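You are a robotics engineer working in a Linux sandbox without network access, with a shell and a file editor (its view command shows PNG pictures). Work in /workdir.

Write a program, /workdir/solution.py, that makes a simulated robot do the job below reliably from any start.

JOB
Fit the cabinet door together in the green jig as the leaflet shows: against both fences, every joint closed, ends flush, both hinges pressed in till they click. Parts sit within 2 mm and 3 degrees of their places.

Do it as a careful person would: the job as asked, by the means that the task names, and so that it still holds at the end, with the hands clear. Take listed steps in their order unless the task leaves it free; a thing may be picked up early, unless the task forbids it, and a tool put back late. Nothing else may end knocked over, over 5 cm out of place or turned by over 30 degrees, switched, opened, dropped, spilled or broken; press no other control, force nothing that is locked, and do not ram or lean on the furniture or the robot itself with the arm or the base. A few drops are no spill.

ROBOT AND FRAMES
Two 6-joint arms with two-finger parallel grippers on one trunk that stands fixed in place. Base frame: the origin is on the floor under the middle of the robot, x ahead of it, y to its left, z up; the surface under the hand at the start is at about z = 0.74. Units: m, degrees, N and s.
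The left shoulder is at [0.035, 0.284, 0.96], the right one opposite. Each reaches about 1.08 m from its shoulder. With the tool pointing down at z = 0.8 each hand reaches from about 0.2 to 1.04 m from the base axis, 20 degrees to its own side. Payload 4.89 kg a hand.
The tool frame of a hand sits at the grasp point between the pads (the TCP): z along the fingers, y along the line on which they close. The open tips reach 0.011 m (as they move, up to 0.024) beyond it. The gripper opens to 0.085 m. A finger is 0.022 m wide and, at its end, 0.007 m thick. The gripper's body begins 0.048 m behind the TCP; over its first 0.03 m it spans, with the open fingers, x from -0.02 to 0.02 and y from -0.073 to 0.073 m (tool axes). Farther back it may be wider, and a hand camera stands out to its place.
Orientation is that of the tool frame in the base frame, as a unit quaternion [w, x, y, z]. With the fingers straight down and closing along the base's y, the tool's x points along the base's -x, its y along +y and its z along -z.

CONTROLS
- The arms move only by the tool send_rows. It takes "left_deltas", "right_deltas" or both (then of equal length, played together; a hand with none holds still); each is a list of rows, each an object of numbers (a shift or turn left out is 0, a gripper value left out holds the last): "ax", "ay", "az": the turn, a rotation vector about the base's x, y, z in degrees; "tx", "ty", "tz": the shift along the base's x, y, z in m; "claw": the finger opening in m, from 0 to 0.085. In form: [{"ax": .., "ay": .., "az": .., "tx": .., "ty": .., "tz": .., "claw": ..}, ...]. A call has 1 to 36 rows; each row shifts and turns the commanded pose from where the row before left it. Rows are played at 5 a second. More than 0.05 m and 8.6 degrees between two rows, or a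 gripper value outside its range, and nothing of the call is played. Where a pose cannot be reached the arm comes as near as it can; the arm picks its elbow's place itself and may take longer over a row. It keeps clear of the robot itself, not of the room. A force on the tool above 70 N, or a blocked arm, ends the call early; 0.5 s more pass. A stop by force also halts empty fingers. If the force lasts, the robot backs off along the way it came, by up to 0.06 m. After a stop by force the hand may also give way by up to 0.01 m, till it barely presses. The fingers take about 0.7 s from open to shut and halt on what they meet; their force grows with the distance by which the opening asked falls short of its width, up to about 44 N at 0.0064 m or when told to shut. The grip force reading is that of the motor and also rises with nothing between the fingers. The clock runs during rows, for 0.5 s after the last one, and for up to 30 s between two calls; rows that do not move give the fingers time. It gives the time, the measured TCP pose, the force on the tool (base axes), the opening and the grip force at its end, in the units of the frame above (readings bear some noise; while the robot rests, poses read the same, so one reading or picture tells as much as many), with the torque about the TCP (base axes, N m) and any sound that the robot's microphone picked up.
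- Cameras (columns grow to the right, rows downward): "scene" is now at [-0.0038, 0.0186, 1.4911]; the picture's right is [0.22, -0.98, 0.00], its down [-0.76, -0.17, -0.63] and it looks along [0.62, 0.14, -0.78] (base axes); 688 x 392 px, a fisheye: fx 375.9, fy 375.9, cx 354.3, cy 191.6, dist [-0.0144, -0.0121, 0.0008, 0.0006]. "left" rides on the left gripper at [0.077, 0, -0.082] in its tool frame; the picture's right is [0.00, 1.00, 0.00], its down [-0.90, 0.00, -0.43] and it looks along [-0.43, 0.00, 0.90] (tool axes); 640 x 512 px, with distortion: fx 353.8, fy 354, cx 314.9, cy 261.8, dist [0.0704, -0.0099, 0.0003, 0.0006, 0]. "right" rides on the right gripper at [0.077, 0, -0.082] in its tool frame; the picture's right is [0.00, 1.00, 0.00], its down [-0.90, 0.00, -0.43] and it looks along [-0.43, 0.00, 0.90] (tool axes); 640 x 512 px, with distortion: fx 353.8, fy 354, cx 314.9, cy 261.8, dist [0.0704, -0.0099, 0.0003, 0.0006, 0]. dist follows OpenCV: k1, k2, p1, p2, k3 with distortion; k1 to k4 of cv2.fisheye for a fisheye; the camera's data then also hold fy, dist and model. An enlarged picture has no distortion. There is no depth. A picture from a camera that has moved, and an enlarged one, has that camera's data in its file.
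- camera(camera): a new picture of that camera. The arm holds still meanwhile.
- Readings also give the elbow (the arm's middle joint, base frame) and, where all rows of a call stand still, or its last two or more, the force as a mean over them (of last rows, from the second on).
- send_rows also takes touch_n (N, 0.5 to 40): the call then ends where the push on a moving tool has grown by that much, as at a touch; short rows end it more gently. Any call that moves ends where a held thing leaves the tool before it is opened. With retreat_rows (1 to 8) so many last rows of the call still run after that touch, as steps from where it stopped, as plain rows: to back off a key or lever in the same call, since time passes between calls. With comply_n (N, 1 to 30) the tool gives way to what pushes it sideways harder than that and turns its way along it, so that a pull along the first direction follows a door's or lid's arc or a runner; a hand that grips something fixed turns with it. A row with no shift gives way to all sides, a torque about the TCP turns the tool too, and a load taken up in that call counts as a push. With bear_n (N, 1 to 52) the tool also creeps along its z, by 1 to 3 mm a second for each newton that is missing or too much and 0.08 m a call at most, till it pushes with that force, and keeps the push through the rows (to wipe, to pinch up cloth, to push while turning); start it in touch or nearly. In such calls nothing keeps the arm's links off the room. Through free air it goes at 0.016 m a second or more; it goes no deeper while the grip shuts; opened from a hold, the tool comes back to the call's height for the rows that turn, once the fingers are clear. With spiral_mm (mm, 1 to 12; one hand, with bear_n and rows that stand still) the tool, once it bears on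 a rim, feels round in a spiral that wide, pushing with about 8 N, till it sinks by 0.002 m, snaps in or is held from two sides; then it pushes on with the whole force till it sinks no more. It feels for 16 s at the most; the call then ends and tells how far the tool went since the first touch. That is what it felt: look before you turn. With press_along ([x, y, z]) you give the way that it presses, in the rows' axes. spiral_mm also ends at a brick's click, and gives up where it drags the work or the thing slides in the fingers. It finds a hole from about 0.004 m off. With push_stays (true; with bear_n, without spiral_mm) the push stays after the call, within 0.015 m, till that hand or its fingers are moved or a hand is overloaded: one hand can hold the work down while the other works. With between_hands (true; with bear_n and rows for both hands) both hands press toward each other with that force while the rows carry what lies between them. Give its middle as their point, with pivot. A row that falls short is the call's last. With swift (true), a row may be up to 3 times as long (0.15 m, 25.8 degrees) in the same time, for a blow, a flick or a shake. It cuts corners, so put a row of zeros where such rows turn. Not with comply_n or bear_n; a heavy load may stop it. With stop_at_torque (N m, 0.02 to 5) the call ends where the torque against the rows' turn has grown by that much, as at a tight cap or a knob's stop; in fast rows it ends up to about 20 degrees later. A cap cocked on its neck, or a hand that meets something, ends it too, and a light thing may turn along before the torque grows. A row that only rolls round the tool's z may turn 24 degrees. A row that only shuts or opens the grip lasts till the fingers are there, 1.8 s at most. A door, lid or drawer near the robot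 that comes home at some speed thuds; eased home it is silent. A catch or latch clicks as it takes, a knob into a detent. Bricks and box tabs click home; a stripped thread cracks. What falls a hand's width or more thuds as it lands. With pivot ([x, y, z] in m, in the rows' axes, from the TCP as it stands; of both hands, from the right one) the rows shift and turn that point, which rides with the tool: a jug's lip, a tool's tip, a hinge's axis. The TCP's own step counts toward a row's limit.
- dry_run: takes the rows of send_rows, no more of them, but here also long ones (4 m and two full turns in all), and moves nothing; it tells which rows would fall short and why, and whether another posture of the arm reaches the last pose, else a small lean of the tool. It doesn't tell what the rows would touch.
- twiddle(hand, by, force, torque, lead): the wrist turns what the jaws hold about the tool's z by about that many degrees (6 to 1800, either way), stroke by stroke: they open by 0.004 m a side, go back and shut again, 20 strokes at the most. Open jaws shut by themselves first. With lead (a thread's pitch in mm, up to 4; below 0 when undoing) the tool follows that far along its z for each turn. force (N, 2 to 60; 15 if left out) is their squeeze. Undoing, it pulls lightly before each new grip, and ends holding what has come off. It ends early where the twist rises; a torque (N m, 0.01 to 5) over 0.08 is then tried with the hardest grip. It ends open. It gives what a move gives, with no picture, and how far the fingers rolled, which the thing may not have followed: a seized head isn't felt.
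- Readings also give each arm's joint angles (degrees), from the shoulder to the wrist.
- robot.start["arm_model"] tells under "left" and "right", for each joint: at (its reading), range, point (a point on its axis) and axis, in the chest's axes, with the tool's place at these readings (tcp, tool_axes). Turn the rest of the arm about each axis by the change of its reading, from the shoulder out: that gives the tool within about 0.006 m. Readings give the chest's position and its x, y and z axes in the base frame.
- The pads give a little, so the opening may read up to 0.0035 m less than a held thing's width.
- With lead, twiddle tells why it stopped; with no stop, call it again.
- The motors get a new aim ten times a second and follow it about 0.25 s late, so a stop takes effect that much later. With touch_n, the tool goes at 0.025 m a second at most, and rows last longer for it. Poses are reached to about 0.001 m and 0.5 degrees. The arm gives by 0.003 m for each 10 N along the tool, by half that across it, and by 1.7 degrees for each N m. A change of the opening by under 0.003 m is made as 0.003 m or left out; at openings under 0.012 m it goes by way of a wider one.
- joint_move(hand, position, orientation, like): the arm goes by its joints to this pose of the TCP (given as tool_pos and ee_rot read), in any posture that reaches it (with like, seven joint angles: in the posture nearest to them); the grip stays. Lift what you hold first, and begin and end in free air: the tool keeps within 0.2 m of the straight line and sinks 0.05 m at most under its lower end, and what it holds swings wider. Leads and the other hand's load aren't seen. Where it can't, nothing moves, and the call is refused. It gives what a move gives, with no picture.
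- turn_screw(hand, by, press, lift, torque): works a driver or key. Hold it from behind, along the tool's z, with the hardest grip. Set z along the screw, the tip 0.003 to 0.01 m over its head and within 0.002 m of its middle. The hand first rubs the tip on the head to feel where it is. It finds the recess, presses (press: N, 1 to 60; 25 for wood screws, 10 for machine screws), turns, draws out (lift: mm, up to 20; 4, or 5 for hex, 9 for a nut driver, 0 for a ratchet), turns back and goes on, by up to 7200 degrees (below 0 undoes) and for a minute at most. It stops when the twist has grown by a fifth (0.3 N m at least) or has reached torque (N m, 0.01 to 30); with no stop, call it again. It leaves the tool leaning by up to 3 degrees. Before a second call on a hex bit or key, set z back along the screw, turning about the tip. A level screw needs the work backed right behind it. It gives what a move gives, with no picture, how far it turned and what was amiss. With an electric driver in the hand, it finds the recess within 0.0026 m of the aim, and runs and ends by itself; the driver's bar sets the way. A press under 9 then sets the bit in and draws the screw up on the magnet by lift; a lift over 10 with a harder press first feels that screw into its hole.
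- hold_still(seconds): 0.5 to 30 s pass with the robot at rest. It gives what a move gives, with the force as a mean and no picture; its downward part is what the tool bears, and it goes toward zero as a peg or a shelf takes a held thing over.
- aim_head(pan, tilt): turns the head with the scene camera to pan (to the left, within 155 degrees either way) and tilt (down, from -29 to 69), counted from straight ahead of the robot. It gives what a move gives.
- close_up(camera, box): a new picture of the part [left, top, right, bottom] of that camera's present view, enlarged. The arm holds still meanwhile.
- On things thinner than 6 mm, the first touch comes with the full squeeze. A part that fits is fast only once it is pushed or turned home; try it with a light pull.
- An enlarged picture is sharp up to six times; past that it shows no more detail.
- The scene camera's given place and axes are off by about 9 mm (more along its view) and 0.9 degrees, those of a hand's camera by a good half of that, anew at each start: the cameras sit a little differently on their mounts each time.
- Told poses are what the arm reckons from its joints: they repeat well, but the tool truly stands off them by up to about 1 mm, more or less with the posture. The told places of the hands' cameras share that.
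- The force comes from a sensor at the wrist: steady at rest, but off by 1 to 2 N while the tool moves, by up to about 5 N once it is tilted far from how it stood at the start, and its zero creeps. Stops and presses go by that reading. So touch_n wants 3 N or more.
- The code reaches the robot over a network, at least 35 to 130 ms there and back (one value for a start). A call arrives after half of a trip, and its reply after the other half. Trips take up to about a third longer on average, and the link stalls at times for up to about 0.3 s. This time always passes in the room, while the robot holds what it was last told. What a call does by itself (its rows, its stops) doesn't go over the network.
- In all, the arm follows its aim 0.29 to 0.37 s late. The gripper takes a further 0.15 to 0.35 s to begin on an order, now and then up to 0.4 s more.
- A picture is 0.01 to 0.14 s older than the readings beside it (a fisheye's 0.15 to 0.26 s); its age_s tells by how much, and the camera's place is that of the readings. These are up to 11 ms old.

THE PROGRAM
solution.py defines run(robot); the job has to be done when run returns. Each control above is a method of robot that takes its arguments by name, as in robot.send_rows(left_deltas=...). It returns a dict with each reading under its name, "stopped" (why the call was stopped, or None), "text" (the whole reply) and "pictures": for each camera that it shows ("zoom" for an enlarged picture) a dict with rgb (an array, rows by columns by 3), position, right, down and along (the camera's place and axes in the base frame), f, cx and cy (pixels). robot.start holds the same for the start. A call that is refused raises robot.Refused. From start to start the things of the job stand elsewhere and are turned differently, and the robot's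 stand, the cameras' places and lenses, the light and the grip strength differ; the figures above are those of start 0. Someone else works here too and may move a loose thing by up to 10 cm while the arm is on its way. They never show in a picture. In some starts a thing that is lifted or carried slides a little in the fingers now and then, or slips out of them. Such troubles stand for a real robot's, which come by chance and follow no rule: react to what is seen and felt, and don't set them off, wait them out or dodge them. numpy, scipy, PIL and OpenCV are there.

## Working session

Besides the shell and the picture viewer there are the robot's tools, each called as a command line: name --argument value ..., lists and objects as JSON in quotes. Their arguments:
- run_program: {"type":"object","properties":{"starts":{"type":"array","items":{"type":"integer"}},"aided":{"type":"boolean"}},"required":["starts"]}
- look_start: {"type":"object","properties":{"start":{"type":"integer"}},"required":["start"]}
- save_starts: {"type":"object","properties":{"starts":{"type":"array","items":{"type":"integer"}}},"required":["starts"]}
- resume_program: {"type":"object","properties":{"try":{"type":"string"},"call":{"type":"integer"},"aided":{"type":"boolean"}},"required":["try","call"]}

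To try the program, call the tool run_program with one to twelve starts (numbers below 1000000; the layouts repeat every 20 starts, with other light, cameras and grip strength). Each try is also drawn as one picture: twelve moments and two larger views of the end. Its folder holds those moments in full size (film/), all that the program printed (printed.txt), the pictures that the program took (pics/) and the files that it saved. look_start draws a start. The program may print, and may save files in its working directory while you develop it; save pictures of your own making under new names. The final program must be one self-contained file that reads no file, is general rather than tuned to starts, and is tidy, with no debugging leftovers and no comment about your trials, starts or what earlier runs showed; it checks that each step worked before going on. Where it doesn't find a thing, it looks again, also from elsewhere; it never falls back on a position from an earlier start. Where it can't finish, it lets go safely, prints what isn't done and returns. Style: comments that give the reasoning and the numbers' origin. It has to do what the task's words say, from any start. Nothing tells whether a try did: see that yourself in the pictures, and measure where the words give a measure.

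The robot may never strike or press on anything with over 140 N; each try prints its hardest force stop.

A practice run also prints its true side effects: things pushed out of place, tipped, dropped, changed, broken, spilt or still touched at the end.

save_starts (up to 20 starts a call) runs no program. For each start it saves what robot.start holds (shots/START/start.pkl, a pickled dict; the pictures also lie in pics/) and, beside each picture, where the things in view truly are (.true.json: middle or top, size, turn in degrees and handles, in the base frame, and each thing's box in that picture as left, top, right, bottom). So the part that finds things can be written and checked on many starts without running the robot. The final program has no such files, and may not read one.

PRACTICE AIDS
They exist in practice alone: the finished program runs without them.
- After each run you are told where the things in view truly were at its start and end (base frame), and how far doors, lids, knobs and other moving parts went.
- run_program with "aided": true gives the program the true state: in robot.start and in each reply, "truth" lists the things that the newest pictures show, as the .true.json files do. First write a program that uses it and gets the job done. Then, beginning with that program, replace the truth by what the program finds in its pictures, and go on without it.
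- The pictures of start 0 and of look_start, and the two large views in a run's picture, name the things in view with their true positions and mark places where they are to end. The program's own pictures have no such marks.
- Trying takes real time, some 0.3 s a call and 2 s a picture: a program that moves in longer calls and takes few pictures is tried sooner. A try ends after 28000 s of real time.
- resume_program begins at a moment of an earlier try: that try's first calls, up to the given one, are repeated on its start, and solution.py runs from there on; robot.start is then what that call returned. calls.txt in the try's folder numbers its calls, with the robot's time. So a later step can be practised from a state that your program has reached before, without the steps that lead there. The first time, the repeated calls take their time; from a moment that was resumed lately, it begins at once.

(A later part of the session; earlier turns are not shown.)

```bash
cd /workdir/dev; cat p1_geometry.py p2_vision.py
```

```text
"""Fits the cabinet door together in the green jig, in the order of the leaflet.

Every part is located by fitting its known outline to the hand cameras' pictures. It is carried
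to a spot just short of its place, set down, and slid home while it lies flat, because the
tongues have only half a millimetre of play in their grooves. Each step is measured afterwards
and repeated from wherever the part then is.

Units are metres, degrees and newtons. A pose is a 4 x 4 matrix in the base frame.
"""
import functools
import itertools

import cv2
import numpy as np
from numpy.linalg import inv, norm
from scipy import ndimage
from scipy.optimize import least_squares
from scipy.spatial.transform import Rotation

MM = 0.001


class Trouble(Exception):
    """A step did not come out as planned; whoever catches this looks again or gives up."""


class Missing(Trouble):
    def __init__(self, name):
        super().__init__(f"the {name} is nowhere to be seen")


class Dropped(Trouble):
    def __init__(self, tool):
        super().__init__("a part slipped out of the fingers")
        self.point = tool[:3, 3]


# ---------------------------------------------------------------------------------------------
# Poses
# ---------------------------------------------------------------------------------------------

def shift(x=0.0, y=0.0, z=0.0):
    pose = np.eye(4)
    pose[:3, 3] = x, y, z
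    return pose


def turn(axis, degrees):
    i, j = {"x": (1, 2), "y": (2, 0), "z": (0, 1)}[axis]
    c, s = np.cos(np.radians(degrees)), np.sin(np.radians(degrees))
    pose = np.eye(4)
    pose[i, i], pose[i, j], pose[j, i], pose[j, j] = c, -s, s, c
    return pose


def nudged(pose, by):
    """The pose shifted by by[:3] and turned about its own origin by the vector by[3:]."""
    new = pose.copy()
    new[:3, :3] = Rotation.from_rotvec(by[3:], degrees=True).as_matrix() @ pose[:3, :3]
    new[:3, 3] += by[:3]
    return new


def apply(pose, points):
    return np.asarray(points, float) @ pose[:3, :3].T + pose[:3, 3]


def unit(vectors):
    return vectors / (norm(vectors, axis=-1, keepdims=True) + 1e-12)


def dot(a, b):
    return (a * b).sum(-1)


def yaw_of(pose):
    return np.degrees(np.arctan2(pose[1, 0], pose[0, 0]))


def tilt_of(pose):
    return np.degrees(np.arccos(np.clip(pose[2, 2], -1, 1)))


def turn_between(a, b):
    """The rotation vector, in base axes, that turns pose a into pose b."""
    return Rotation.from_matrix(b[:3, :3] @ a[:3, :3].T).as_rotvec(degrees=True)


def change(a, b):
    """The shift and the turn by which pose a is nudged into pose b."""
    return np.r_[b[:3, 3] - a[:3, 3], turn_between(a, b)]


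def apart(a, b):
    return norm(a[:3, 3] - b[:3, 3])


# ---------------------------------------------------------------------------------------------
# The things of the job. Sizes were measured on rectified close-ups and by touch.
# ---------------------------------------------------------------------------------------------

def rectangle(x0, x1, y0, y1):
    return np.array([[x0, y0], [x1, y0], [x1, y1], [x0, y1]], float)


def circle(x, y, radius, sides=16):
    angles = (np.arange(sides) + 0.5) * 2 * np.pi / sides
    return np.c_[x + radius * np.cos(angles), y + radius * np.sin(angles)]


class Shape:
    """A thing made of convex prisms (outline, bottom, top; in mm), with points along its edges.

    `tone` names the picture channel in which the thing is brighter than its surroundings.
    Of a `flat` thing the edges of the upper faces are used, of any other its silhouette.
    """

    def __init__(self, name, prisms, tone, flat=True, holes=(), spacing=4.0):
        self.name, self.tone, self.flat = name, tone, flat
        self.solids, rows = [], []
        up = np.array([0.0, 0.0, 1.0])

        def add(start, end, face_a, face_b):
            count = max(1, round(norm(end - start) / spacing))
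            for along in (np.arange(count) + 0.5) / count:
                rows.append([(start + along * (end - start)) * MM, unit(end - start), face_a, face_b])

        for outline, bottom, top in list(prisms) + [(hole[::-1], None, z) for hole, z in holes]:
            corners = np.c_[outline, np.zeros(len(outline))]
            nexts = np.roll(corners, -1, axis=0)
            sides = np.cross(unit(nexts - corners), up)
            for k, (start, end) in enumerate(zip(corners, nexts)):
                add(start + top * up, end + top * up, up, sides[k])
                if not flat:
                    add(start + bottom * up, end + bottom * up, -up, sides[k])
                    add(start + bottom * up, start + top * up, sides[k - 1], sides[k])
            if bottom is not None:
                self.solids.append((np.vstack([sides, up, -up]),
                                    np.r_[dot(sides, corners), top, -bottom] * MM))
        self.points, self.tangents, self.face_a, self.face_b = np.array(rows).transpose(1, 0, 2)
        self.skeleton = np.vstack([self.points] + [np.c_[outline, np.full(len(outline), z)] * MM
                                                   for outline, *heights in prisms for z in heights])
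        self.radius = norm(self.points, axis=1).max()
        self.size = np.ptp(self.points, axis=0)
        self.middle = self.points.min(0) + self.size / 2

    def distance(self, pose, points):
        """How far the points lie outside the thing; negative inside."""
        local = apply(inv(pose), points)
        return np.min([(local @ normals.T - offsets).max(1) for normals, offsets in self.solids], 0)

    def hides(self, pose, points, eye, margin):
        """Which points the thing, grown by the margin, covers as seen from the eye."""
        local = apply(inv(pose), points)
        sight = apply(inv(pose), eye) - local
        hidden = np.zeros(len(local), bool)
        for normals, offsets in self.solids:
            rate = sight @ normals.T + 1e-12
            crossing = (offsets + margin - local @ normals.T) / rate
            hidden |= (np.where(rate < 0, crossing, 0).max(1).clip(0)
                       < np.where(rate > 0, crossing, 1).min(1).clip(None, 1))
        return hidden

    def edges(self, pose, eye, others=()):
        """Points, directions and outward directions of the edges that show from the eye."""
        sight = apply(inv(pose), eye) - self.points
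        sees_a, sees_b = dot(sight, self.face_a) > 0, dot(sight, self.face_b) > 0
        use = sees_a if self.flat else sees_a != sees_b
        outward = self.face_b if self.flat else self.face_a + self.face_b
        points = apply(pose, self.points[use])
        free = ~self.hides(pose, points, eye, -0.1 * MM)
        for shape, other_pose in others:
            free &= ~shape.hides(other_pose, points, eye, 2 * MM)
        axes = pose[:3, :3].T
        return points[free], self.tangents[use][free] @ axes, outward[use][free] @ axes


# The jig's frame lies on the green board between the two white pads: x points to the long
# fence (115 mm away), y to the short one (165 mm away).
TABLE_GUESS = 0.74  # from the task; replaced by a touch on the board
BOARD_HEIGHT = 12 * MM
PAD_HEIGHT = 6.4 * MM
PADS = Shape("pads", [(rectangle(-42, 42, y - 28, y + 28), 0, 6.4) for y in (-70, 70)], "pale")
FENCES = Shape("fences", [(rectangle(115, 135, -185, 185), 0, 12),
                          (rectangle(-99, 115, 165, 185), 0, 12)], "pale")
BOARD = Shape("board on the table", [(rectangle(-145, 135, -185, 185), -12, 0),
                                     (rectangle(-900, 900, -900, 900), -99, -12)], "pale", spacing=100)

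# Stiles and rails: the origin is in the middle of the underside, x runs along the length, and
# the (only) groove faces -y. Grooves are 10 mm deep and span the heights 6 to 13 mm; tenons
# stand out by 9 mm and are cut back wherever a groove runs out.
THICKNESS = 19 * MM
STILE_BODY = (rectangle(-165, 165, -28, 28), 0, 19)
RAIL_BODY = (rectangle(-59, 59, -25, 25), 0, 19)
BORES = [(circle(x, 6, 17.8, 24), 19) for x in (-100, 100)]
BORED_STILE = Shape("bored stile", [STILE_BODY], "pale", holes=BORES)
PLAIN_STILE = Shape("plain stile", [STILE_BODY], "pale")
END_RAIL = Shape("end rail", [RAIL_BODY, (rectangle(-68, 68, -15, 25), 6.5, 12.5)], "pale",
                 spacing=3)
MIDDLE_RAIL = Shape("middle rail", [RAIL_BODY, (rectangle(-68, 68, -15, 15), 6.5, 12.5)], "pale",
                    spacing=3)
STILE_ON_EDGE = Shape("stile on edge", [(rectangle(-165, 165, -9.5, 9.5), 0, 56)], "pale", flat=False)
RAIL_ON_EDGE = Shape("rail on edge", [(rectangle(-59, 59, -9.5, 9.5), 0, 50), (rectangle(-68, 68, -3, 3), 10, 40)],
                     "pale", flat=False)

# A panel has the same kind of frame. In the rack it stands on a long edge, 8 mm over the table.
PANEL_BODY = (rectangle(-67, 67, -53, 53), 0, 6)
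PANEL = Shape("panel", [PANEL_BODY], "red", flat=False)
IN_RACK = shift(z=61 * MM) @ turn("x", 90)
RACK = Shape("rack", [(rectangle(-50, 50, -60, 60), 0, 34)], "pale")
HOLDER = Shape("hinge holder", [(rectangle(-95, 95, -26, 26), 0, 22)], "pale")

# A hinge: the origin is the middle of the cup at the flange's underside, z runs up the arm,
# and the arm stands on the +y side.
HINGE_ARM = np.array([[-7.5, 6], [7.5, 6], [8.7, 7.2], [8.7, 19.8],
                      [7.5, 21], [-7.5, 21], [-8.7, 19.8], [-8.7, 7.2]])
HINGE = Shape("hinge", [(HINGE_ARM, 12, 71), (rectangle(-7, 7, -1, 13), 1.5, 14),
                        (rectangle(-32, 32, -17.1, 3.7), 0, 1.5), (circle(0, 0, 17.8), -11.2, 1.5),
                        (circle(-24.5, -9.5, 4.1, 8), -10.5, 0), (circle(24.5, -9.5, 4.1, 8), -10.5, 0)],
              "metal", flat=False, spacing=3)
FLANGE = Shape("flange with its screws", [(rectangle(-32, 32, -17.1, 3.7), 0, 1.2), (circle(0, 0, 18.2, 24), 0, 1.5),
                                          (circle(-24.5, -9.5, 3.7), 0, 1.8), (circle(24.5, -9.5, 3.7), 0, 1.8),
                                          (HINGE_ARM, 2, 71)], "metal", spacing=1.5)
SEAT = Shape("bore with its dowel holes", [], "pale",
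             holes=[(circle(0, 0, 17.8, 48), 0), (circle(-24.5, -9.5, 4.35, 24), 0), (circle(24.5, -9.5, 4.35, 24), 0)])
CUP_DEPTH = 11.5 * MM
ARM_AXIS = 13.5 * MM


def tip_reach(opening):
    """How far the fingertips stand beyond the TCP: they swing on links 57 mm long."""
    return 24 * MM - 57.15 * MM + np.sqrt((57.15 * MM) ** 2 - (opening / 2 - 5.5 * MM) ** 2)


@functools.lru_cache(maxsize=None)
def fingers(opening):
    """Both fingers in the tool frame: thin tip, backed pad and knuckle."""
    gap, tip = opening / 2 / MM, tip_reach(opening) / MM
    prisms = []
    for side in (-1, 1):
        for half_width, inner, outer, start, end in ((11, 0, 6.5, 38, 0), (8, 0, 13, 40, 6),
                                                     (16, -2, 33, 60, 38)):
            y0, y1 = sorted((side * (gap + inner), side * (gap + outer)))
            prisms.append((rectangle(-half_width, half_width, y0, y1), tip - start, tip - end))
    return Shape("fingers", prisms, "metal", flat=False, spacing=8)


# The rest of the hand in the tool frame: linkage, body, camera and the box opposite to it.
PALM = Shape("palm", [(rectangle(-20, 20, -73, 73), -92, -52), (circle(0, 0, 42), -200, -92),
                      (rectangle(38, 100, -18, 18), -120, -80), (rectangle(-57, -30, -18, 18), -122, -80)],
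             "metal", flat=False, spacing=20)


# ---------------------------------------------------------------------------------------------
# Seeing
# ---------------------------------------------------------------------------------------------

# The step in each tone that counts as half an edge: a few times the cameras' grain.
FAINT = {"pale": 0.15, "red": 0.04, "metal": 0.08}

# How freely a fit may move a pose (m along and degrees about the base's axes).
ON_SURFACE = np.array([0.01, 0.01, 1e-6, 1e-3, 1e-3, 10.0])
ANY_WAY = np.array([0.01, 0.01, 0.01, 10.0, 10.0, 10.0])


class View:
    """A hand camera's picture with its geometry; `mount` corrects the camera's told place."""

    def __init__(self, picture, mount, tool, opening):
        self.rgb = picture["rgb"]
        self.focal = np.array([picture["f"], picture.get("fy", picture["f"])])
        self.centre = np.array([picture["cx"], picture["cy"]])
        self.distortion = np.array(picture.get("dist", np.zeros(5)), float)
        self.told = shift(*picture["position"])
        axes = np.array([picture["right"], picture["down"], picture["along"]]).T
        self.told[:3, :3] = Rotation.from_matrix(axes).as_matrix()
        self.pose = self.told @ mount
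        self.tool = tool
        self.slopes = {}
        self.clear = self._mask_fingers(opening)

    @property
    def eye(self):
        return self.pose[:3, 3]

    def project(self, points):
        local = (np.asarray(points) - self.eye) @ self.pose[:3, :3]
        # The lens model only holds inside the picture, so far-off rays are kept just outside it.
        x, y = np.moveaxis((local[..., :2] / local[..., 2:].clip(1e-3)).clip(-1.5, 1.5), -1, 0)
        k1, k2, p1, p2, k3 = self.distortion
        r2 = x * x + y * y
        radial = 1 + r2 * (k1 + r2 * (k2 + r2 * k3))
        return np.stack([x * radial + 2 * p1 * x * y + p2 * (r2 + 2 * x * x),
                         y * radial + p1 * (r2 + 2 * y * y) + 2 * p2 * x * y], -1) * self.focal + self.centre

    def _mask_fingers(self, opening):
        mask = np.zeros(self.rgb.shape[:2], np.uint8)
        mask[4:-4, 4:-4] = 1
        points = fingers(opening).points
        for side in (-1, 1):
            grown = points[side * points[:, 1] > 0, None] + 2 * MM * np.r_[np.eye(3), -np.eye(3)]
            pixels = self.project(apply(self.tool, grown.reshape(-1, 3)))
            cv2.fillConvexPoly(mask, cv2.convexHull(pixels.astype(np.int32)), 0)
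        return mask

    def sample(self, image, pixels):
        grid = np.asarray(pixels, np.float32)
        values = cv2.remap(image, grid.reshape(len(grid), -1, 2), None, cv2.INTER_LINEAR)
        return values.reshape(grid.shape[:-1] + image.shape[2:])

    def shows(self, points):
        return self.sample(self.clear, self.project(points)) > 0 if len(points) else np.zeros(0, bool)

    def slope(self, tone):
        if tone not in self.slopes:
            self.slopes[tone] = edge_steps(self.rgb, tone, 1.0)
        return self.slopes[tone]

    def outline(self, shape, pose, others=()):
        """The thing's edge points in this picture, and the outward normals there."""
        points, tangents, outwards = shape.edges(pose, self.eye, others)
        seen = self.shows(points)
        points, tangents, outwards = points[seen], tangents[seen], outwards[seen]
        pixels = self.project(points)
        normals = unit(self.project(points + 1e-4 * tangents) - pixels)[:, ::-1] * [1, -1]
        return points, normals * np.sign(dot(normals, self.project(points + 1e-4 * outwards) - pixels))[:, None]


def edge_steps(rgb, tone, blur):
    """The gradient of a tone, scaled to the relative height of the step that would cause it.

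    Being relative, it does not depend on exposure or colour cast. Pale wood is the only thing
< truncated lines 333-348 >
...the points, their normals, the pixels found, the edges' strengths (0 to 1) and the
    size of a pixel at each point.
    """
    points, normals = view.outline(shape, pose, others)
    pixel = norm(points - view.eye, axis=1) / view.focal[0]
    if not len(points):
        return points, normals, normals, pixel, pixel
    steps = np.linspace(-1, 1, 25)
    span = np.maximum(reach / pixel, 2.0)
    pixels = view.project(points)
    line = pixels[:, None] + (span[:, None] * steps)[..., None] * normals[:, None]
    beside = normals[:, None, ::-1] * [1.5, -1.5]
    slope = sum(view.sample(view.slope(shape.tone), line + k * beside) for k in (-1, 0, 1)) / 3
    fall = -dot(slope, normals[:, None])
    fall = np.abs(fall) if shape.tone == "metal" else fall.clip(0)
    strength = fall ** 2 / (dot(slope, slope) + FAINT[shape.tone] ** 2)
    peak = (fall[:, 1:-1] >= fall[:, :-2]) & (fall[:, 1:-1] > fall[:, 2:])
    best = (peak * (strength * (1 - 0.5 * steps ** 2))[:, 1:-1]).argmax(1) + 1
    rows = np.arange(len(points))
    # The top of a parabola through the fall one pixel before and after places the edge finely.
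    before, after = (np.abs(dot(view.sample(view.slope(shape.tone), line[rows, best] + k * normals), normals))
                     for k in (-1, 1))
    here = np.abs(dot(view.sample(view.slope(shape.tone), line[rows, best]), normals))
    fine = (0.5 * (after - before) / (2 * here - before - after).clip(1e-6)).clip(-0.6, 0.6)
    return (points, normals, line[rows, best] + fine[:, None] * normals,
            strength[rows, best] * peak[rows, best - 1], pixel)


def fit(views, shape, pose, freedom=ON_SURFACE, others=(), reaches=(5 * MM, 3 * MM, 2 * MM, 2 * MM)):
    """The pose near the given one at which the thing's edges lie on those of the pictures."""
    moved = np.zeros(6)
    probes = np.diag([1e-4] * 3 + [1e-2] * 3)
    for reach in reaches:
        gaps, rates, weights = [], [], []
        for view in views:
            points, normals, found, strength, pixel = find_edges(view, shape, pose, reach, others)
            pixels, local = view.project(points), apply(inv(pose), points)
            gaps.append(dot(found - pixels, normals) * pixel)
            rates.append(np.array([dot(view.project(apply(nudged(pose, probe), local)) - pixels, normals)
                                   * pixel / probe.sum() for probe in probes]).T)
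            weights.append(strength)
        gaps, rates, weights = np.concatenate(gaps), np.vstack(rates) * freedom, np.concatenate(weights)
        step = np.zeros(6)
        for width in reach * np.array([1.5, 1.0, 0.6, 0.6]):
            # Least squares that trusts an edge less the farther it lies from the rest's consensus.
            trust = weights / (1 + ((gaps - rates @ step) / width) ** 2) ** 2 / min(reach, 2 * MM) ** 2
            step = np.linalg.solve(rates.T @ (rates * trust[:, None]) + np.eye(6),
                                   rates.T @ (gaps * trust) - moved)
        moved += step
        pose = nudged(pose, step * freedom)
    return pose


def support(views, shape, pose, others=(), within=1.0 * MM):
    """Edge points in the thing's own frame, and how well the pictures bear each out (0 to 1)."""
    places, marks = [], []
    for view in views:
        points, normals, found, strength, pixel = find_edges(view, shape, pose, 1.5 * within, others)
        gap = dot(found - view.project(points), normals) / np.maximum(within / pixel, 1.3)
        places.append(apply(inv(pose), points))
        marks.append(strength * np.exp(-0.5 * gap ** 4))
    return np.vstack(places), np.concatenate(marks)


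def belief(views, shape, pose, others=(), sides_needed=2):
    """The support averaged side by side, so that a long thing's short ends count in full."""
    places, marks = support(views, shape, pose, others)
    places = (places - shape.middle) / shape.size.clip(0.04)
    sides = np.c_[places, -places].argmax(1)
    means = [marks[sides == side].mean() for side in range(6) if (sides == side).sum() >= 5]
    return np.sum(means) / max(len(means), sides_needed)


def likeliest(views, shape, poses, others=()):
    return max(((belief(views, shape, pose, others), pose) for pose in poses), key=lambda pair: pair[0])


def search(views, shape, rests, centre, radius, yaws, cell, count, possible=lambda pose: True):
    """The likeliest poses of a thing that lies in one of its rests within radius of a point,
    leaving out those that the test `possible` rejects.

    The pictures are rectified to the height of each edge point. Trying all places at once then
    comes down to adding up shifted maps of edge direction.
    """
    inner, rim = int(radius / cell) + 1, int(shape.radius / cell) + 2
    ticks = np.arange(-inner - rim, inner + rim + 1) * cell
    plane = np.stack(np.meshgrid(centre[0] + ticks, centre[1] + ticks, [0.0]), -1)[:, :, 0]
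    # Metal may be brighter or darker than its ground; doubling the angles drops the sign.
    power = 2 if shape.tone == "metal" else 1
    base = apply(rests[0], shape.points[0])[2]
    maps = {}

    def directions(view, level):
        if (view, level) not in maps:
            pixels = view.project(plane + [0, 0, base + level * cell])
            blur = 0.4 * cell * view.focal[0] / abs(view.eye[2] - base)
            flat = view.sample(cv2.GaussianBlur(view.rgb, (0, 0), blur), pixels)
            steps = edge_steps(flat, shape.tone, 0.8) @ [1, 1j]
            field = (steps / np.sqrt(np.abs(steps) ** 2 + (2 * FAINT[shape.tone]) ** 2)) ** power
            field *= cv2.erode(view.sample(view.clear, pixels), np.ones((5, 5)))
            maps[view, level] = field.astype(np.complex64)
        return maps[view, level]

    size = 2 * inner + 1
    peaks = []
    for rest, yaw in itertools.product(rests, yaws):
        pose = shift(*centre[:2]) @ turn("z", yaw) @ rest
        total, used = np.zeros((size, size), np.complex64), 1e-9
        for view in views:
            edges = shape.edges(pose, view.eye)
            points, tangents, outwards = (part[::len(edges[0]) // 70 + 1] for part in edges)
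            across = np.cross(tangents, points - view.eye)
            inward = unit(across[:, :2] * -np.sign(dot(across, outwards))[:, None]) @ [1, -1j]
            cells = np.round((points - [centre[0], centre[1], base]) / cell).astype(int) + [rim, rim, 0]
            for (i, j, level), weight in zip(cells, (inward ** power).astype(np.complex64)):
                total += directions(view, level)[j:j + size, i:i + size] * weight
            used += len(points)
        score = total.real / used
        tops = np.argwhere(score == ndimage.maximum_filter(score, 9))
        for j, i in tops[np.argsort(-score[tuple(tops.T)])[:count]]:
            peaks.append((score[j, i], shift((i - inner) * cell, (j - inner) * cell) @ pose))
    chosen = []
    for _, pose in sorted(peaks, key=lambda peak: -peak[0]):
        if possible(pose) and all(apart(pose, other) > 4 * cell or norm(turn_between(pose, other)) > 15 for other in chosen):
            chosen.append(pose)
            if len(chosen) == count:
                break
    return chosen


def detect(views, shape, rests, centre, radius, yaws, others=(), count=6, possible=lambda pose: True):
    """Fitted poses with their beliefs, the best first, and no two of them in one spot."""
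    poses = [fit(views, shape, pose, others=others)
             for pose in search(views, shape, rests, centre, radius, yaws, 3 * MM, count, possible)]
    found = []
    for mark, pose in sorted(((belief(views, shape, pose, others), pose) for pose in poses),
                             key=lambda pair: -pair[0]):
        middle = apply(pose, shape.middle)
        if all((np.abs(apply(inv(other), middle) - shape.middle) > shape.size.clip(0.08) / 2).any()
               for _, other in found):
            found.append((mark, pose))
    return found


def paleness(view, points):
    return view.sample(view.rgb.astype(np.float32), view.project(points)).min(-1)


def rail_grooves(view, pose):
    """Whether the -y and the +y side of a rail is grooved; None if the picture cannot tell.

    Beside a groove the tenon is cut back, so the ground shows there in place of pale wood.
    """
    grooved = []
    for side in (-1, 1):
        shares = []
        for end in (-1, 1):
            patch = np.array([[end * x, side * y, 12.5] for x in (64, 65, 66) for y in (19, 20.5, 22)]) * MM
            points = apply(pose, patch)
            beyond = points + 0.03 * unit(points - view.eye)
            if view.shows(points).all() and not MIDDLE_RAIL.hides(pose, beyond, view.eye, 0.5 * MM).any():
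                tenon = paleness(view, apply(pose, patch * [1, 0.4, 1])).mean()
                ground = paleness(view, apply(pose, patch + [end * 8 * MM, 0, 0])).mean()
                if tenon > 1.3 * ground:
                    shares.append((paleness(view, points).mean() - ground) / (tenon - ground))
        if not shares or 0.4 < np.mean(shares) < 0.6:
            return None
        grooved.append(np.mean(shares) < 0.5)
    return grooved


def banding(view, pose, side):
    """How strongly a stile's long face is striped: a groove shows as bands, a plain face is even."""
    points = apply(pose, np.array([[[x, side * 28, z] for z in np.arange(3.5, 16)]
                                   for x in range(-60, 61, 4)]) * MM)
    seen = view.shows(points.reshape(-1, 3)).reshape(points.shape[:2]).all(1)
    if seen.sum() < 8:
        raise Trouble("the stile's edge is not in view")
    profile = np.median(np.log(paleness(view, points[seen]) + 10), axis=0)
    return np.abs(np.diff(profile, 2)).sum()


def red_sheets(view, known):
    """Poses at which a panel would fill a red patch of the picture. Patches are taken both whole
    and less the panels at the known poses, which may adjoin or lie under the one sought."""
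    rgb = cv2.GaussianBlur(view.rgb.astype(np.float32), (0, 0), 1.2) + 10
    redness = (rgb[..., 0] - rgb[..., 1]) / (rgb[..., 0] + rgb[..., 1])
    whole = ((redness > np.median(redness[redness > 0]) + 0.085) & (view.clear > 0)).astype(np.uint8)
    rest = whole.copy()
    for pose in known:
        cv2.fillConvexPoly(rest, cv2.convexHull(view.project(apply(pose, PANEL.skeleton)).astype(np.int32)), 0)
    corners = np.c_[PANEL_BODY[0], np.zeros(4)] * MM
    poses = []
    for mask in (rest, whole)[:1 + bool(known)]:
        mask = cv2.morphologyEx(mask, cv2.MORPH_OPEN, np.ones((5, 5)))
        for patch in cv2.findContours(mask, cv2.RETR_EXTERNAL, cv2.CHAIN_APPROX_SIMPLE)[0]:
            hull = cv2.convexHull(patch)
            if cv2.contourArea(patch) < 2000 or len(hull) < 4:
                continue
            lens = np.array([[view.focal[0], 0, view.centre[0]], [0, view.focal[1], view.centre[1]], [0, 0, 1]])
            quad = cv2.approxPolyN(hull, 4).reshape(4, 2).astype(float)
            for first in (0, 1):
                _, turns, places, _ = cv2.solvePnPGeneric(corners, np.roll(quad, first, axis=0), lens, view.distortion,
                                                          flags=cv2.SOLVEPNP_IPPE)
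                poses += [view.pose @ nudged(np.eye(4), np.r_[place.ravel(), np.degrees(swing.ravel())]) @ shift(z=-3 * MM)
                          for swing, place in zip(turns, places) if np.isfinite(swing).all()]
    return poses


def glints(view, centre, radius):
    """Spots where bare metal shines, the brightest first. Metal mostly mirrors the brown table,
    but its curved parts show small highlights that are far bluer than table or wood."""
    cell = 2 * MM
    rgb = cv2.GaussianBlur(view.rgb.astype(np.float32), (0, 0), 0.8) + 5
    brown = (view.clear > 0) & (rgb[..., 0] > rgb[..., 1])
    if not brown.any():
        return []
    red, green, blue = np.moveaxis(rgb / np.median(rgb[brown], axis=0), -1, 0)
    small = blue - cv2.morphologyEx(blue, cv2.MORPH_OPEN, np.ones((15, 15)))
    shine = (blue > 1.12 * red) & (green < 1.5 * red) & (blue > 1.1) & (small > 0.35) & (view.clear > 0)
    ticks = np.arange(-radius, radius, cell)
    plane = np.stack(np.meshgrid(centre[0] + ticks, centre[1] + ticks, [centre[2]]), -1)[:, :, 0]
    share = cv2.GaussianBlur(view.sample(shine.astype(np.float32), view.project(plane)), (0, 0), 8)
    # Highlights cover 7 to 35 % of a hinge's surroundings, and 1 % of a nail's.
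    tops = np.argwhere((share == ndimage.maximum_filter(share, 31)) & (share > 0.025))
    return [plane[tuple(top)] for top in sorted(tops, key=lambda top: -share[tuple(top)])]


def find_green_board(picture):
    """The jig's pose, to a few centimetres, from a picture of the head camera; or None."""
    rgb = cv2.GaussianBlur(picture["rgb"].astype(np.float32), (0, 0), 1.5) + 5
    green = (rgb[..., 1] > 1.25 * rgb[..., 0]) & (rgb[..., 1] > 0.98 * rgb[..., 2])
    labels, count = ndimage.label(ndimage.binary_opening(green, iterations=2))
    lens = np.array([[picture["f"], 0, picture["cx"]], [0, picture["fy"], picture["cy"]], [0, 0, 1]])
    eye, height = np.array(picture["position"]), TABLE_GUESS + BOARD_HEIGHT
    for label in range(1, count + 1):
        pixels = np.argwhere(labels == label)[:, None, ::-1].astype(float)
        rays = cv2.fisheye.undistortPoints(pixels.copy(), lens, np.array(picture["dist"], float))[:, 0]
        rays = np.c_[rays, np.ones(len(rays))] @ [picture["right"], picture["down"], picture["along"]]
        places = eye + rays * (height - eye[2]) / rays[:, 2:]
        middle, size, angle = cv2.minAreaRect(places[:, :2].astype(np.float32))
        # Inside its fences the board measures 0.26 by 0.35 m, and its middle is 15 and 10 mm
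        # off the jig's origin.
        if np.allclose(sorted(size), (0.26, 0.35), atol=0.05):
            return shift(*middle, height) @ turn("z", (angle + 45) % 90 - 45) @ shift(15 * MM, 10 * MM)
    return None


def calibrate(views, sightings, jig):
    """The camera's mount error and the jig's pose that explain the pads in all the views."""
    edges = [find_edges(view, PADS, pose, 1.5 * MM) for view, pose in zip(views, sightings)]
    # The task gives the mount errors as some 5 mm (more along the view) and half a degree.
    spread = np.array([0.005, 0.005, 0.01, 0.5, 0.5, 0.5, 1.0, 1.0, 1.0, 100.0])

    def unpack(x):
        x = x * spread
        return nudged(np.eye(4), x[:6]), nudged(jig, np.r_[x[6:9], 0, 0, x[9]])

    def misses(x):
        mount, pose = unpack(x)
        parts = [x]
        for view, sighting, (points, normals, found, strength, _) in zip(views, sightings, edges):
            view.pose = view.told @ mount
            parts.append(dot(view.project(apply(pose @ inv(sighting), points)) - found, normals) * strength)
        return np.concatenate(parts)

    rough = least_squares(misses, np.zeros(10), x_scale="jac")
    best = least_squares(misses, rough.x, loss="soft_l1", f_scale=0.5, x_scale="jac")
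    return *unpack(best.x), np.median(np.abs(misses(best.x)))
```

```bash
cd /workdir/dev; sed -n 76,98p p2_vision.py; cat p3_arm.py p4_bench.py
```

```text
def edge_steps(rgb, tone, blur):
    """The gradient of a tone, scaled to the relative height of the step that would cause it.

    Being relative, it does not depend on exposure or colour cast. Pale wood is the only thing
    that is bright in all three channels; the panels are redder than all around them.
    """
    smooth = cv2.GaussianBlur(rgb.astype(np.float32), (0, 0), blur) + 10
    if tone == "red":
        level = (smooth[..., 0] - smooth[..., 1]) / (smooth[..., 0] + smooth[..., 1])
        scale = np.ones_like(level)
    else:
        level = smooth.min(-1) if tone == "pale" else smooth.mean(-1)
        scale = cv2.GaussianBlur(level, (0, 0), 5 * blur)
    return np.stack(np.gradient(level)[::-1], -1) * (3.2 * blur / scale[..., None])


def find_edges(view, shape, pose, reach, others=()):
    """For each edge point of the thing, the likeliest edge in the picture within reach of it.

    Gives the points, their normals, the pixels found, the edges' strengths (0 to 1) and the
    size of a pixel at each point.
    """
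    points, normals = view.outline(shape, pose, others)
# ---------------------------------------------------------------------------------------------
# Moving
# ---------------------------------------------------------------------------------------------

OPEN, DRAG_OPENING = 0.085, 0.05
DOWN = np.array([0.0, 0.0, -1.0])
CAMERA_PLACE = np.array([0.077, 0.0, -0.082])  # in the tool frame, from the task
CAMERA_SIGHT = np.array([-0.43, 0.0, 0.903])

# Metres and degrees a row; the controller takes 0.05 m and 8.6 degrees at most.
BRISK, STEADY, GENTLE = (0.045, 8.4), (0.025, 6.0), (0.008, 3.0)


def pointing_down(yaw=0.0, lean=0.0, roll=0.0):
    """The tool's orientation. At yaw 0 the fingers close along y and the camera is on the -x
    side; lean swings the fingers forward about their closing line, roll swings them to +y."""
    return turn("z", yaw) @ turn("x", roll) @ turn("y", 180 - lean)


def lean_of(tool):
    return 180 - tilt_of(tool)


class Arm:
    """One arm with its gripper and its camera."""

    def __init__(self, robot, name, readings):
        self.robot, self.name, self.readings = robot, name, readings
        self.side = 1 if name == "left" else -1
        self.mount = np.eye(4)
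        self.loaded = False  # whether the fingers hold something that would fall if they opened
        self.source = None  # the pose in which they took it
        self.heard = ""
        self.jig = None  # as this arm reckons it, which takes up the arm's own error
        model = robot.start["arm_model"][name]
        points = np.array(model["point"])
        self.base = points[0] + robot.start["chest position"]
        axes = np.array(model["axis"])
        self.upper, self.fore = norm(np.cross(points[3:5] - points[2:4], axes[1]), axis=1)
        self.wrist_side = norm(points[5] - points[4])
        self.wrist_link, self.hand_length = np.abs(axes[5:7] @ (model["tcp"] - points[5]))
        self.offset = abs((points[5] - points[0]) @ axes[1])
        self.limits = np.delete(np.array(model["range"]), 2, axis=0)
        self.start_pose = self.pose

    @property
    def pose(self):
        w, x, y, z = self.readings[self.name + "_ee_rot"]
        pose = shift(*self.readings[self.name + "_tool_pos"])
        pose[:3, :3] = Rotation.from_quat([x, y, z, w]).as_matrix()
        return pose

    @property
    def opening(self):
        return self.readings[self.name + "_grip_width"]

    @property
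    def force(self):
        return np.array(self.readings[self.name + "_contact_force"])

    def heard_click(self):
        return "snap" in self.heard or "click" in self.heard

    def posture(self, pose):
        """The six joint angles for a tool pose in the arm's elbow-up posture, and the places of
        elbow and wrist joints. Out of reach, the elbow comes out straight. The right arm is
        the left one mirrored."""
        mirror = np.array([1, self.side, 1])
        tool_x, tool_z = pose[:3, 0] * mirror, pose[:3, 2] * mirror
        wrist = (pose[:3, 3] - self.base) * mirror - self.hand_length * tool_z
        heading = np.arctan2(wrist[1], wrist[0]) + np.arcsin(min(self.offset / norm(wrist[:2]), 1))
        ahead = np.array([np.cos(heading), np.sin(heading), 0.0])
        outward, up = np.array([-ahead[1], ahead[0], 0.0]), np.array([0.0, 0.0, 1.0])
        pitch = np.arctan2(-tool_z @ ahead, -tool_z[2])
        link = np.cos(pitch) * ahead - np.sin(pitch) * up
        bend = wrist - self.wrist_link * link
        cosine = np.clip(((bend @ ahead) ** 2 + bend[2] ** 2 - self.upper ** 2 - self.fore ** 2)
                         / (2 * self.upper * self.fore), -1, 1)
        elbow = np.arccos(cosine)
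        shoulder = (np.arctan2(bend @ ahead, bend[2])
                    - np.arctan2(self.fore * np.sin(elbow), self.upper + self.fore * cosine))
        angles = np.degrees([-heading, shoulder, elbow, shoulder + elbow - pitch,
                             np.pi / 2 + np.arcsin(np.clip(tool_z @ outward, -1, 1)),
                             np.arctan2(np.cross(link, tool_x) @ tool_z, -link @ tool_x)])
        places = np.array([self.upper * (np.sin(shoulder) * ahead + np.cos(shoulder) * up),
                           bend + self.wrist_side * outward, bend, wrist])
        return angles, places * mirror + self.base

    def reaches(self, pose):
        """Whether the arm takes this pose with ease and clear of table, leaflet and side wall."""
        angles, places = self.posture(pose)
        if (angles < self.limits[:, 0] + 4).any() or (angles > self.limits[:, 1] - 4).any():
            return False
        # A straight elbow, a folded wrist or a wrist over the shoulder makes it slow and inexact.
        if angles[2] < 18 or abs(angles[4] - 90) > 68 or norm((places[3] - self.base)[:2]) < 2 * self.offset:
            return False
        if self.jig is None:
            return True
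        # The joint housings are 0.06 m in radius at most. The wall stands 0.8 m left of the jig;
        # the leaflet leans back from 0.2 m behind the jig's middle to 0.27 m over the table.
        x, y, z = (places - self.jig[:3, 3]).T
        at_leaflet = (abs(y) < 0.33) & (z < 0.33) & (x > 0.14 + 0.3 * z)
        return bool(y.max() < 0.68 and z.min() > 0.1 and not at_leaflet.any())

    def rolling(self, *poses):
        """How many degrees the wrist has to roll on the way from here through these poses."""
        return np.abs(np.diff([self.posture(pose)[0][5] for pose in (self.pose, *poses)])).sum()

    def slides(self, start, end):
        """Whether the hand gets from one pose to the other without winding its wrist back."""
        return self.reaches(start) and self.reaches(end) and self.rolling(start, end) - self.rolling(start) < 150

    def send(self, rows, other_rows=(), **options):
        """Plays rows, 36 a call, along with any for the other arm. True if a touch that was
        asked for ended them."""
        for first in range(0, len(rows), 36):
            deltas = {key: part[first:first + 36] for key, part in zip(("left_deltas", "right_deltas"),
                                                                     (rows, other_rows)[::self.side]) if part}
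            try:
                reply = self.robot.send_rows(**deltas, **options)
            except self.robot.Refused as refusal:
                raise Trouble(f"a move was refused: {refusal}") from refusal
            self.readings.update(reply)
            self.heard += str(reply.get("heard", ""))
            if reply["stopped"]:
                if "left the tool" in reply["stopped"]:
                    if not self.loaded:
                        return True  # the fingertips only came off something that they had pressed on
                    self.loaded = False
                    raise Dropped(self.pose)
                if "spiral_mm" in options or "touch_n" in options and "as was asked" in reply["stopped"]:
                    return True
                raise Trouble(reply["stopped"])
            if "out of reach" in reply["text"]:
                raise Trouble(f"the {self.name} arm fell short of its aim")
        return False

    def drawn_in(self, pose, bend):
        """The pose, drawn towards the shoulder as far as it takes to bend the elbow by so much."""
        inward = unit((self.base - pose[:3, 3])[:2])
        options = (shift(*inward * distance) @ pose for distance in np.arange(0, 0.16, 0.003))
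        return next((option for option in options if self.posture(option)[0][2] > bend), pose)

    def path(self, start, end, shares):
        """Poses along a straight line. Where the wrist would roll into its stop on the way, it
        rolls evenly from its first angle to its last instead, the long way round if need be."""
        poses = [start] + [self.drawn_in(nudged(start, change(start, end) * t), 10) for t in shares[1:-1]] + [end]
        rolls = np.array([self.posture(pose)[0][5] for pose in poses])
        if np.abs(np.unwrap(rolls, period=360)).max() < self.limits[5, 1] - 2:
            return poses
        surplus = rolls - rolls[0] - shares * (rolls[-1] - rolls[0])
        return [pose @ turn("z", self.side * angle) for pose, angle in zip(poses, surplus)]

    def rows_between(self, start, end, pace):
        """Rows along the path that ease in and out and nowhere exceed the pace."""
        length = duration(start, end, pace)
        for _ in range(4):
            speeds = np.array([1.0] if length < 0.5 else [0.5] + [1.0] * int(length) + [0.5])
            poses = self.path(start, end, np.r_[0, np.cumsum(speeds) / speeds.sum()])
            longest = max(duration(a, b, pace) for a, b in itertools.pairwise(poses))
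            if longest <= 1:
                break
            length = longest * speeds.sum()
        return [row(a, b) for a, b in itertools.pairwise(poses)]

    def move(self, *poses, pace=BRISK, claw=None, **options):
        stops = [self.pose, *poses]
        rows = [step for a, b in zip(stops, stops[1:]) if not np.allclose(a, b, atol=1e-4)
                for step in self.rows_between(a, b, pace)] + [{}]
        if claw is not None:
            rows[0]["claw"] = float(claw)
        return self.send(rows, **options)

    def settle(self, pose, free=(0, 0, 1)):
        """Takes out the millimetre by which a move may miss. The controller ignores steps that
        small, so the correction goes by way of a point 3 mm off in a direction that is free."""
        if apart(self.pose, pose) > 6 * MM:
            raise Trouble(f"the {self.name} hand was held back")
        for _ in range(2):
            if apart(self.pose, pose) < 0.45 * MM and norm(turn_between(self.pose, pose)) < 0.35:
                break
            detour = shift(*3 * MM * unit(np.array(free))) @ pose
            self.send([row(self.pose, detour), row(detour, pose), {}])

    def raised(self, pose, height):
        """The pose lifted to at least that height, and drawn in as far as the reach demands."""
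        return self.drawn_in(shift(z=max(0.0, height - pose[2, 3])) @ pose, 16)

    def travel(self, pose, height, **options):
        """Up to that height, across, and down to the pose. A hand that leans far is
        straightened for the way, so that the wrist does not swing wide."""
        ends = [self.raised(self.pose, height), self.raised(pose, height)]
        straight = [self.raised(nudged(end, np.r_[0, 0, 0, lean_of(end) * unit(np.cross(end[:3, 2], DOWN))]), height)
                    for end in ends if lean_of(end) > 42]
        self.move(ends[0], *straight, ends[1], pose, **options)

    def feel(self, way, force, step=2 * MM):
        """Goes along a vector till the push has grown by the force. True if it did."""
        count = int(norm(way) / step) + 1
        return self.send([row(np.eye(4), shift(*np.asarray(way) / count))] * count, touch_n=force)

    def relax(self):
        """Takes back two thirds of the present push; the arm gives 0.4 mm for each newton."""
        self.send([row(np.eye(4), shift(*self.force * 0.27 * MM))])

    def grip(self, opening):
        self.send([{"claw": float(opening)}, {}])

    def view(self, around=None, size=None):
        """A picture; enlarged to a square of that size if a point to look around is given."""
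        if around is None:
            picture = self.robot.camera(camera=self.name)["pictures"][self.name]
        else:
            lens = self.robot.start["pictures"][self.name]
            wide = View(lens, self.mount, self.start_pose, OPEN)
            point = apply(self.start_pose @ inv(self.pose), around)
            half = size / 2 * wide.focal[0] / norm(point - wide.eye)
            limit = np.array(wide.rgb.shape[1::-1])
            half = min(half, limit.min() / 2)
            middle = wide.project(point).clip(half, limit - half)
            box = [int(value) for value in np.r_[middle - half, middle + half]]
            picture = self.robot.close_up(camera=self.name, box=box)["pictures"]["zoom"]
        return View(picture, self.mount, self.pose, self.opening)


def row(start, end):
    return {key: float(value) for key, value in zip(("tx", "ty", "tz", "ax", "ay", "az"), change(start, end))}


def duration(start, end, pace):
    """How many rows a straight move takes."""
    return (norm(change(start, end).reshape(2, 3), axis=1) / pace).max()


def aimed(point, distance, yaw, lean, roll=0.0):
    """The tool pose from which the hand camera has the point in the middle of its picture."""
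    return shift(*point) @ pointing_down(yaw, lean, roll) @ shift(*-(CAMERA_PLACE + distance * CAMERA_SIGHT))


def at_tips(point, opening, yaw=0.0, lean=0.0, roll=0.0):
    """The tool pose that has the fingertips astride the point, their lowest corners level with it."""
    corner = 11 * MM * abs(np.sin(np.radians(lean)))
    return shift(*point) @ shift(z=corner) @ pointing_down(yaw, lean, roll) @ shift(z=-tip_reach(opening))


def clearance(tool, opening, obstacles):
    """How near the hand comes to any of the obstacles (pairs of shape and pose)."""
    points = apply(tool, np.vstack([fingers(opening).skeleton, PALM.skeleton]))
    return min((shape.distance(pose, points).min() for shape, pose in obstacles), default=1.0)


# ---------------------------------------------------------------------------------------------
# The bench: both arms, the jig, and what is known to lie where
# ---------------------------------------------------------------------------------------------

class Bench:
    def __init__(self, robot):
        self.robot = robot
        readings = dict(robot.start)
        self.left, self.right = Arm(robot, "left", readings), Arm(robot, "right", readings)
        self.working = None
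        self.fitted = []  # the parts that sit in their places
        self.loose = {}  # things seen lying about, by kind, as pairs of shape and pose

    def other(self, arm):
        return self.left if arm is self.right else self.right

    def table(self, arm):
        return arm.jig[2, 3] - BOARD_HEIGHT

    def safe_height(self, arm):
        """A TCP height at which the fingers pass over racked panels and standing hinges (114 mm)."""
        return self.table(arm) + 0.16

    def built(self, arm):
        return [(part.shape, arm.jig @ part.place) for part in self.fitted]

    def obstacles(self, arm, besides=None):
        """All that the hand has to keep off, besides the thing at the given pose."""
        lying = [(shape, pose) for things in self.loose.values() for shape, pose in things
                 if besides is None or apart(pose, besides) > 0.025]
        return [(BOARD, arm.jig), (FENCES, arm.jig)] + self.built(arm) + lying

    def clear_level(self, arm, way, radius):
        """The height at which a load of that radius passes over all that is known to lie along
        the way (a list of poses). Loads go no higher, so that they cannot fall far."""
        track = np.vstack([np.linspace(a[:2, 3], b[:2, 3], 15) for a, b in zip(way, way[1:])])
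        things = [apply(pose, shape.skeleton) for shape, pose in self.obstacles(arm)]
        tops = [points[:, 2].max() for points in things
                if norm(points[:, None, :2] - track, axis=2).min() < radius + 0.015]
        return max(tops + [arm.jig[2, 3] + THICKNESS]) + 0.015

    def pick_up(self, arm, pose):
        """Notes that the thing at this pose is now in the arm's hand."""
        arm.loaded, arm.source = True, arm.pose
        for things in self.loose.values():
            things[:] = [thing for thing in things if apart(thing[1], pose) > 0.025]

    def nearest_arm(self, point):
        """The working arm while the point is in its easy reach, else the nearer one."""
        if self.working.side * (point - self.left.jig[:3, 3])[1] > -0.15 and norm((point - self.working.base)[:2]) < 0.86:
            return self.working
        return min((self.left, self.right), key=lambda arm: norm(arm.base - point))

    def park(self, arm):
        home = shift(0.5, arm.jig[1, 3] + arm.side * 0.4, self.table(arm) + 0.26) @ pointing_down()
        arm.travel(home, self.safe_height(arm))

    def use(self, arm):
        """Only one arm works at a time; the other waits out of its way and out of its pictures."""
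        if arm is not self.working:
            self.park(self.other(arm))
            self.working = arm

    def look(self, arm, point, distance, sight=(0, 0, -1), size=None, yaw=None):
        """A picture of the point along a line of sight as near to the given one as the arm
        reaches, with the hand turned as little as need be (or to about the given yaw)."""
        self.use(arm)
        heading = arm.pose if yaw is None else pointing_down(yaw)
        weight = 0.1 if yaw is None else 0.5

        def cost(pose):
            askew = np.arccos(np.clip(pose[:3, :3] @ CAMERA_SIGHT @ unit(np.array(sight)), -1, 1))
            return askew + weight * np.arccos(np.clip(pose[:3, 1] @ heading[:3, 1], -1, 1))

        poses = [aimed(point, distance, *angles) for angles in itertools.product(
            range(-180, 180, 15), range(-25, 40, 10), (-20, 0, 20))]
        for pose in sorted(poses, key=cost):
            if pose[2, 3] > self.safe_height(arm) - 0.01 and arm.reaches(pose):
                arm.travel(pose, self.safe_height(arm) - 0.01)
                if arm.opening < 0.08:
                    arm.grip(OPEN)
                return arm.view() if size is None else arm.view(point, size)
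        raise Trouble("no viewpoint within reach")

    def stereo(self, arm, point, distance, size=None):
        """Two pictures of the point from directions some 45 degrees apart."""
        return [self.look(arm, point, distance, sight, size) for sight in ((0.45, 0.45, -1), (0.45, -0.45, -1))]

    def overviews(self, spots, distance):
        """Pictures from high above: first of the given spots (in the jig's frame), where the
        thing is likely to be, then of the whole bench top."""
        everywhere = [(x, y) for y in (0.0, -0.25, 0.25, -0.48, 0.48) for x in (-0.08, 0.13)]
        for x, y in list(spots) + everywhere:
            point = apply(self.left.jig, [x, y, 0])
            arm = self.nearest_arm(point)
            yield arm, point, self.look(arm, point, distance, yaw=0)

    def find_jig(self):
        """Finds the jig, and calibrates each hand's camera on its pads."""
        jig = None
        for pan, tilt in ((4, 45), (-15, 50), (25, 50), (4, 30)):
            self.robot.aim_head(pan=pan, tilt=tilt)
            jig = find_green_board(self.robot.camera(camera="scene")["pictures"]["scene"])
            if jig is not None:
                break
            for arm in (self.left, self.right):
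                arm.move(shift(0.45, arm.side * 0.45, TABLE_GUESS + 0.3) @ pointing_down())
        if jig is None:
            raise Trouble("the green jig is nowhere to be seen")
        self.left.jig = self.right.jig = jig
        for arm in (self.right, self.left):
            self.calibrate_arm(arm, self.right.jig)

    def calibrate_arm(self, arm, jig):
        # Turning the hand separates the mount's sideways error from the jig's place; slanting
        # it and changing the distance does the same along the line of sight.
        views, sightings = [], []
        for distance, yaw, (x, y) in ((0.36, -15, (0.1, 0)), (0.27, 60, (0.3, 0.2)), (0.27, -15, (0.8, -0.2)),
                                      (0.27, -105, (-0.1, -0.4)), (0.3, -60, (0, 0)), (0.3, 30, (0.4, 0))):
            view = self.look(arm, jig[:3, 3], distance, (x, arm.side * y, -1), yaw=arm.side * yaw)
            pose = search([view], PADS, [shift(z=jig[2, 3])], jig[:3, 3], 0.07,
                          yaw_of(jig) + np.arange(-9, 10, 3), 3 * MM, 1)[0]
            pose = fit([view], PADS, fit([view], PADS, pose, ANY_WAY, reaches=(8 * MM, 6 * MM)), ANY_WAY)
            if belief([view], PADS, pose) > 0.7:
                views.append(view)
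                sightings.append(pose)
            if len(views) == 4:
                break
        else:
            raise Trouble("the jig's pads do not show clearly")
        arm.mount, arm.jig, miss = calibrate(views, sightings, jig)
        if miss > 0.6:
            raise Trouble("the hand camera's pictures do not agree with each other")
        # Heights matter to half a millimetre, which only a touch gives.
        point = apply(arm.jig, [0, arm.side * 0.07, PAD_HEIGHT + 8 * MM])
        arm.travel(at_tips(point, 0.0, -30 * arm.side), self.safe_height(arm), claw=0.0)
        if not arm.feel([0, 0, -14 * MM], 3):
            raise Trouble("the jig's pad is not where it was seen")
        arm.jig[2, 3] = arm.pose[2, 3] - tip_reach(0.0) - PAD_HEIGHT
        arm.move(shift(z=0.04) @ arm.pose)

    def let_go(self, arm, opening):
        """Opens just enough, so that the fingers touch nothing beside, and draws them straight back."""
        arm.grip(opening)
        arm.loaded = False
        arm.move(arm.raised(arm.pose, arm.pose[2, 3] + 0.03), pace=STEADY)

    def drag(self, arm, tools, free=None):
        """Presses on a thing with both fingertips, which grip it better than its ground does,
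        and takes it along through the given poses of the hand. With a direction in which it is
        free to move, the last pose is reached exactly."""
        above = shift(z=6 * MM) @ tools[0]
        arm.travel(above, self.safe_height(arm), claw=DRAG_OPENING)
        arm.settle(above)
        if not arm.feel([0, 0, -18 * MM], 3):
            raise Trouble("the fingertips found nothing to press on")
        arm.send([{"tz": -2 * MM}])  # some 4 N
        stops = [tool @ inv(tools[0]) @ arm.pose for tool in tools[1:]]
        arm.move(*stops, pace=(4 * MM, 2.0))
        if free is not None:
            arm.settle(stops[-1], free)
        LOG('  dragged', (arm.pose - tools[-1])[:3, 3] * 1e3, arm.force)
        arm.move(shift(z=0.03) @ arm.pose, pace=STEADY)

    def recover(self):
        """After any trouble: puts back what the hand holds, and lifts the hand clear."""
        for arm in (self.left, self.right):
            if arm.loaded:
                # Should the way back fail as well, the next recovery sets it down where it then is.
                source, arm.source = arm.source, None
                if source is not None:
                    arm.travel(shift(z=0.03) @ source, self.safe_height(arm) + 0.07, pace=STEADY)
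                arm.feel([0, 0, self.table(arm) + tip_reach(arm.opening) - arm.pose[2, 3]], 4, step=4 * MM)
            if arm.pose[2, 3] < self.safe_height(arm) - 0.03 or arm.loaded:
                self.let_go(arm, min(arm.opening + 8 * MM, OPEN))

    def withdraw(self):
        """Leaves both hands empty and away from the door."""
        try:
            if self.working is not None:
                self.recover()
                self.park(self.working)
        except Trouble as trouble:
            print(f"The hands could not be drawn back: {trouble}.")


class Part:
    """A part of the door. `place` is its pose in the jig's frame, and `tolerance` how far from
    there it may be seen, along x and y and in turn. The rest of the task's 2 mm and 3 degrees is
    left to the cameras' errors."""

    def __init__(self, bench, name, shape, place, tolerance=None):
        self.bench, self.name, self.shape, self.place, self.tolerance = bench, name, shape, place, tolerance
        self.expected = None  # where it was last put
        self.fell_at = None  # where it left the fingers, if it may now lie anyhow
        self.slides, self.slid_by, self.trim = 0, None, np.zeros(2)

    def confirm(self, arm, view, pose, radius, yaws):
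        """The part's exact pose if it lies level about there, and the belief in that."""
        built = self.bench.built(arm)
        # In a direction in which fitted parts hide both its ends, they also hold it in its place.
        tangents = self.shape.edges(pose, view.eye, built)[1]
        boxed_in = (np.abs(tangents[:, 1::-1]) > 0.5).sum(0) < 4
        pose = shift(*boxed_in * (arm.jig @ self.place - pose)[:2, 3]) @ pose
        near = fit([view], self.shape, pose, np.r_[np.where(boxed_in, 1e-6, 0.01), ON_SURFACE[2:]], built)
        mark = belief([view], self.shape, near, built, sides_needed=1)
        if mark > 0.82:
            return mark, near
        guesses = search([view], self.shape, [shift(*-pose[:2, 3]) @ pose], pose[:3, 3], radius, yaws, 2 * MM, 3)
        return likeliest([view], self.shape, [near] + [fit([view], self.shape, guess, others=built)
                                                       for guess in guesses], built)

    def sits(self, arm, pose):
        """Whether the part is in its place. Each slide that fails to better it earns some grace."""
        off = change(arm.jig @ self.place, pose)
        grace = 1 + 0.15 * min(self.slides, 5)
        LOG(self.name, arm.name, 'miss', off[:3] * 1e3, off[5].round(2), TRUE(pose, self.shape.name, self.shape.size * [0, 0, 0] + [0, 0, .003 if self.shape is PANEL else .0095]))
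        if (np.abs([*off[:2], norm(off[3:])]) > grace * np.array(self.tolerance)).any() or abs(off[2]) > 3 * MM:
            return False
        # Later checks look from elsewhere, which by itself makes a difference of up to 0.7 mm.
        self.tolerance = np.maximum(self.tolerance, [1.2 * MM, 1.2 * MM, 0])
        self.slides, self.slid_by = 0, None
        self.expected, self.fell_at = arm.jig @ self.place, None
        return True

    def aim(self, arm, pose):
        """Where to slide the part. Pads give, and hand and camera disagree by a millimetre or so;
        a slide that follows a near miss therefore aims beyond the place by most of that miss."""
        miss = (pose - arm.jig @ self.place)[:2, 3]
        again = self.slid_by is arm and norm(miss) < 4 * MM
        self.trim = again * (self.trim - 0.7 * miss).clip(-2.5 * MM, 2.5 * MM)
        self.slides, self.slid_by = self.slides + 1, arm
        return shift(*self.trim) @ arm.jig @ self.place
```

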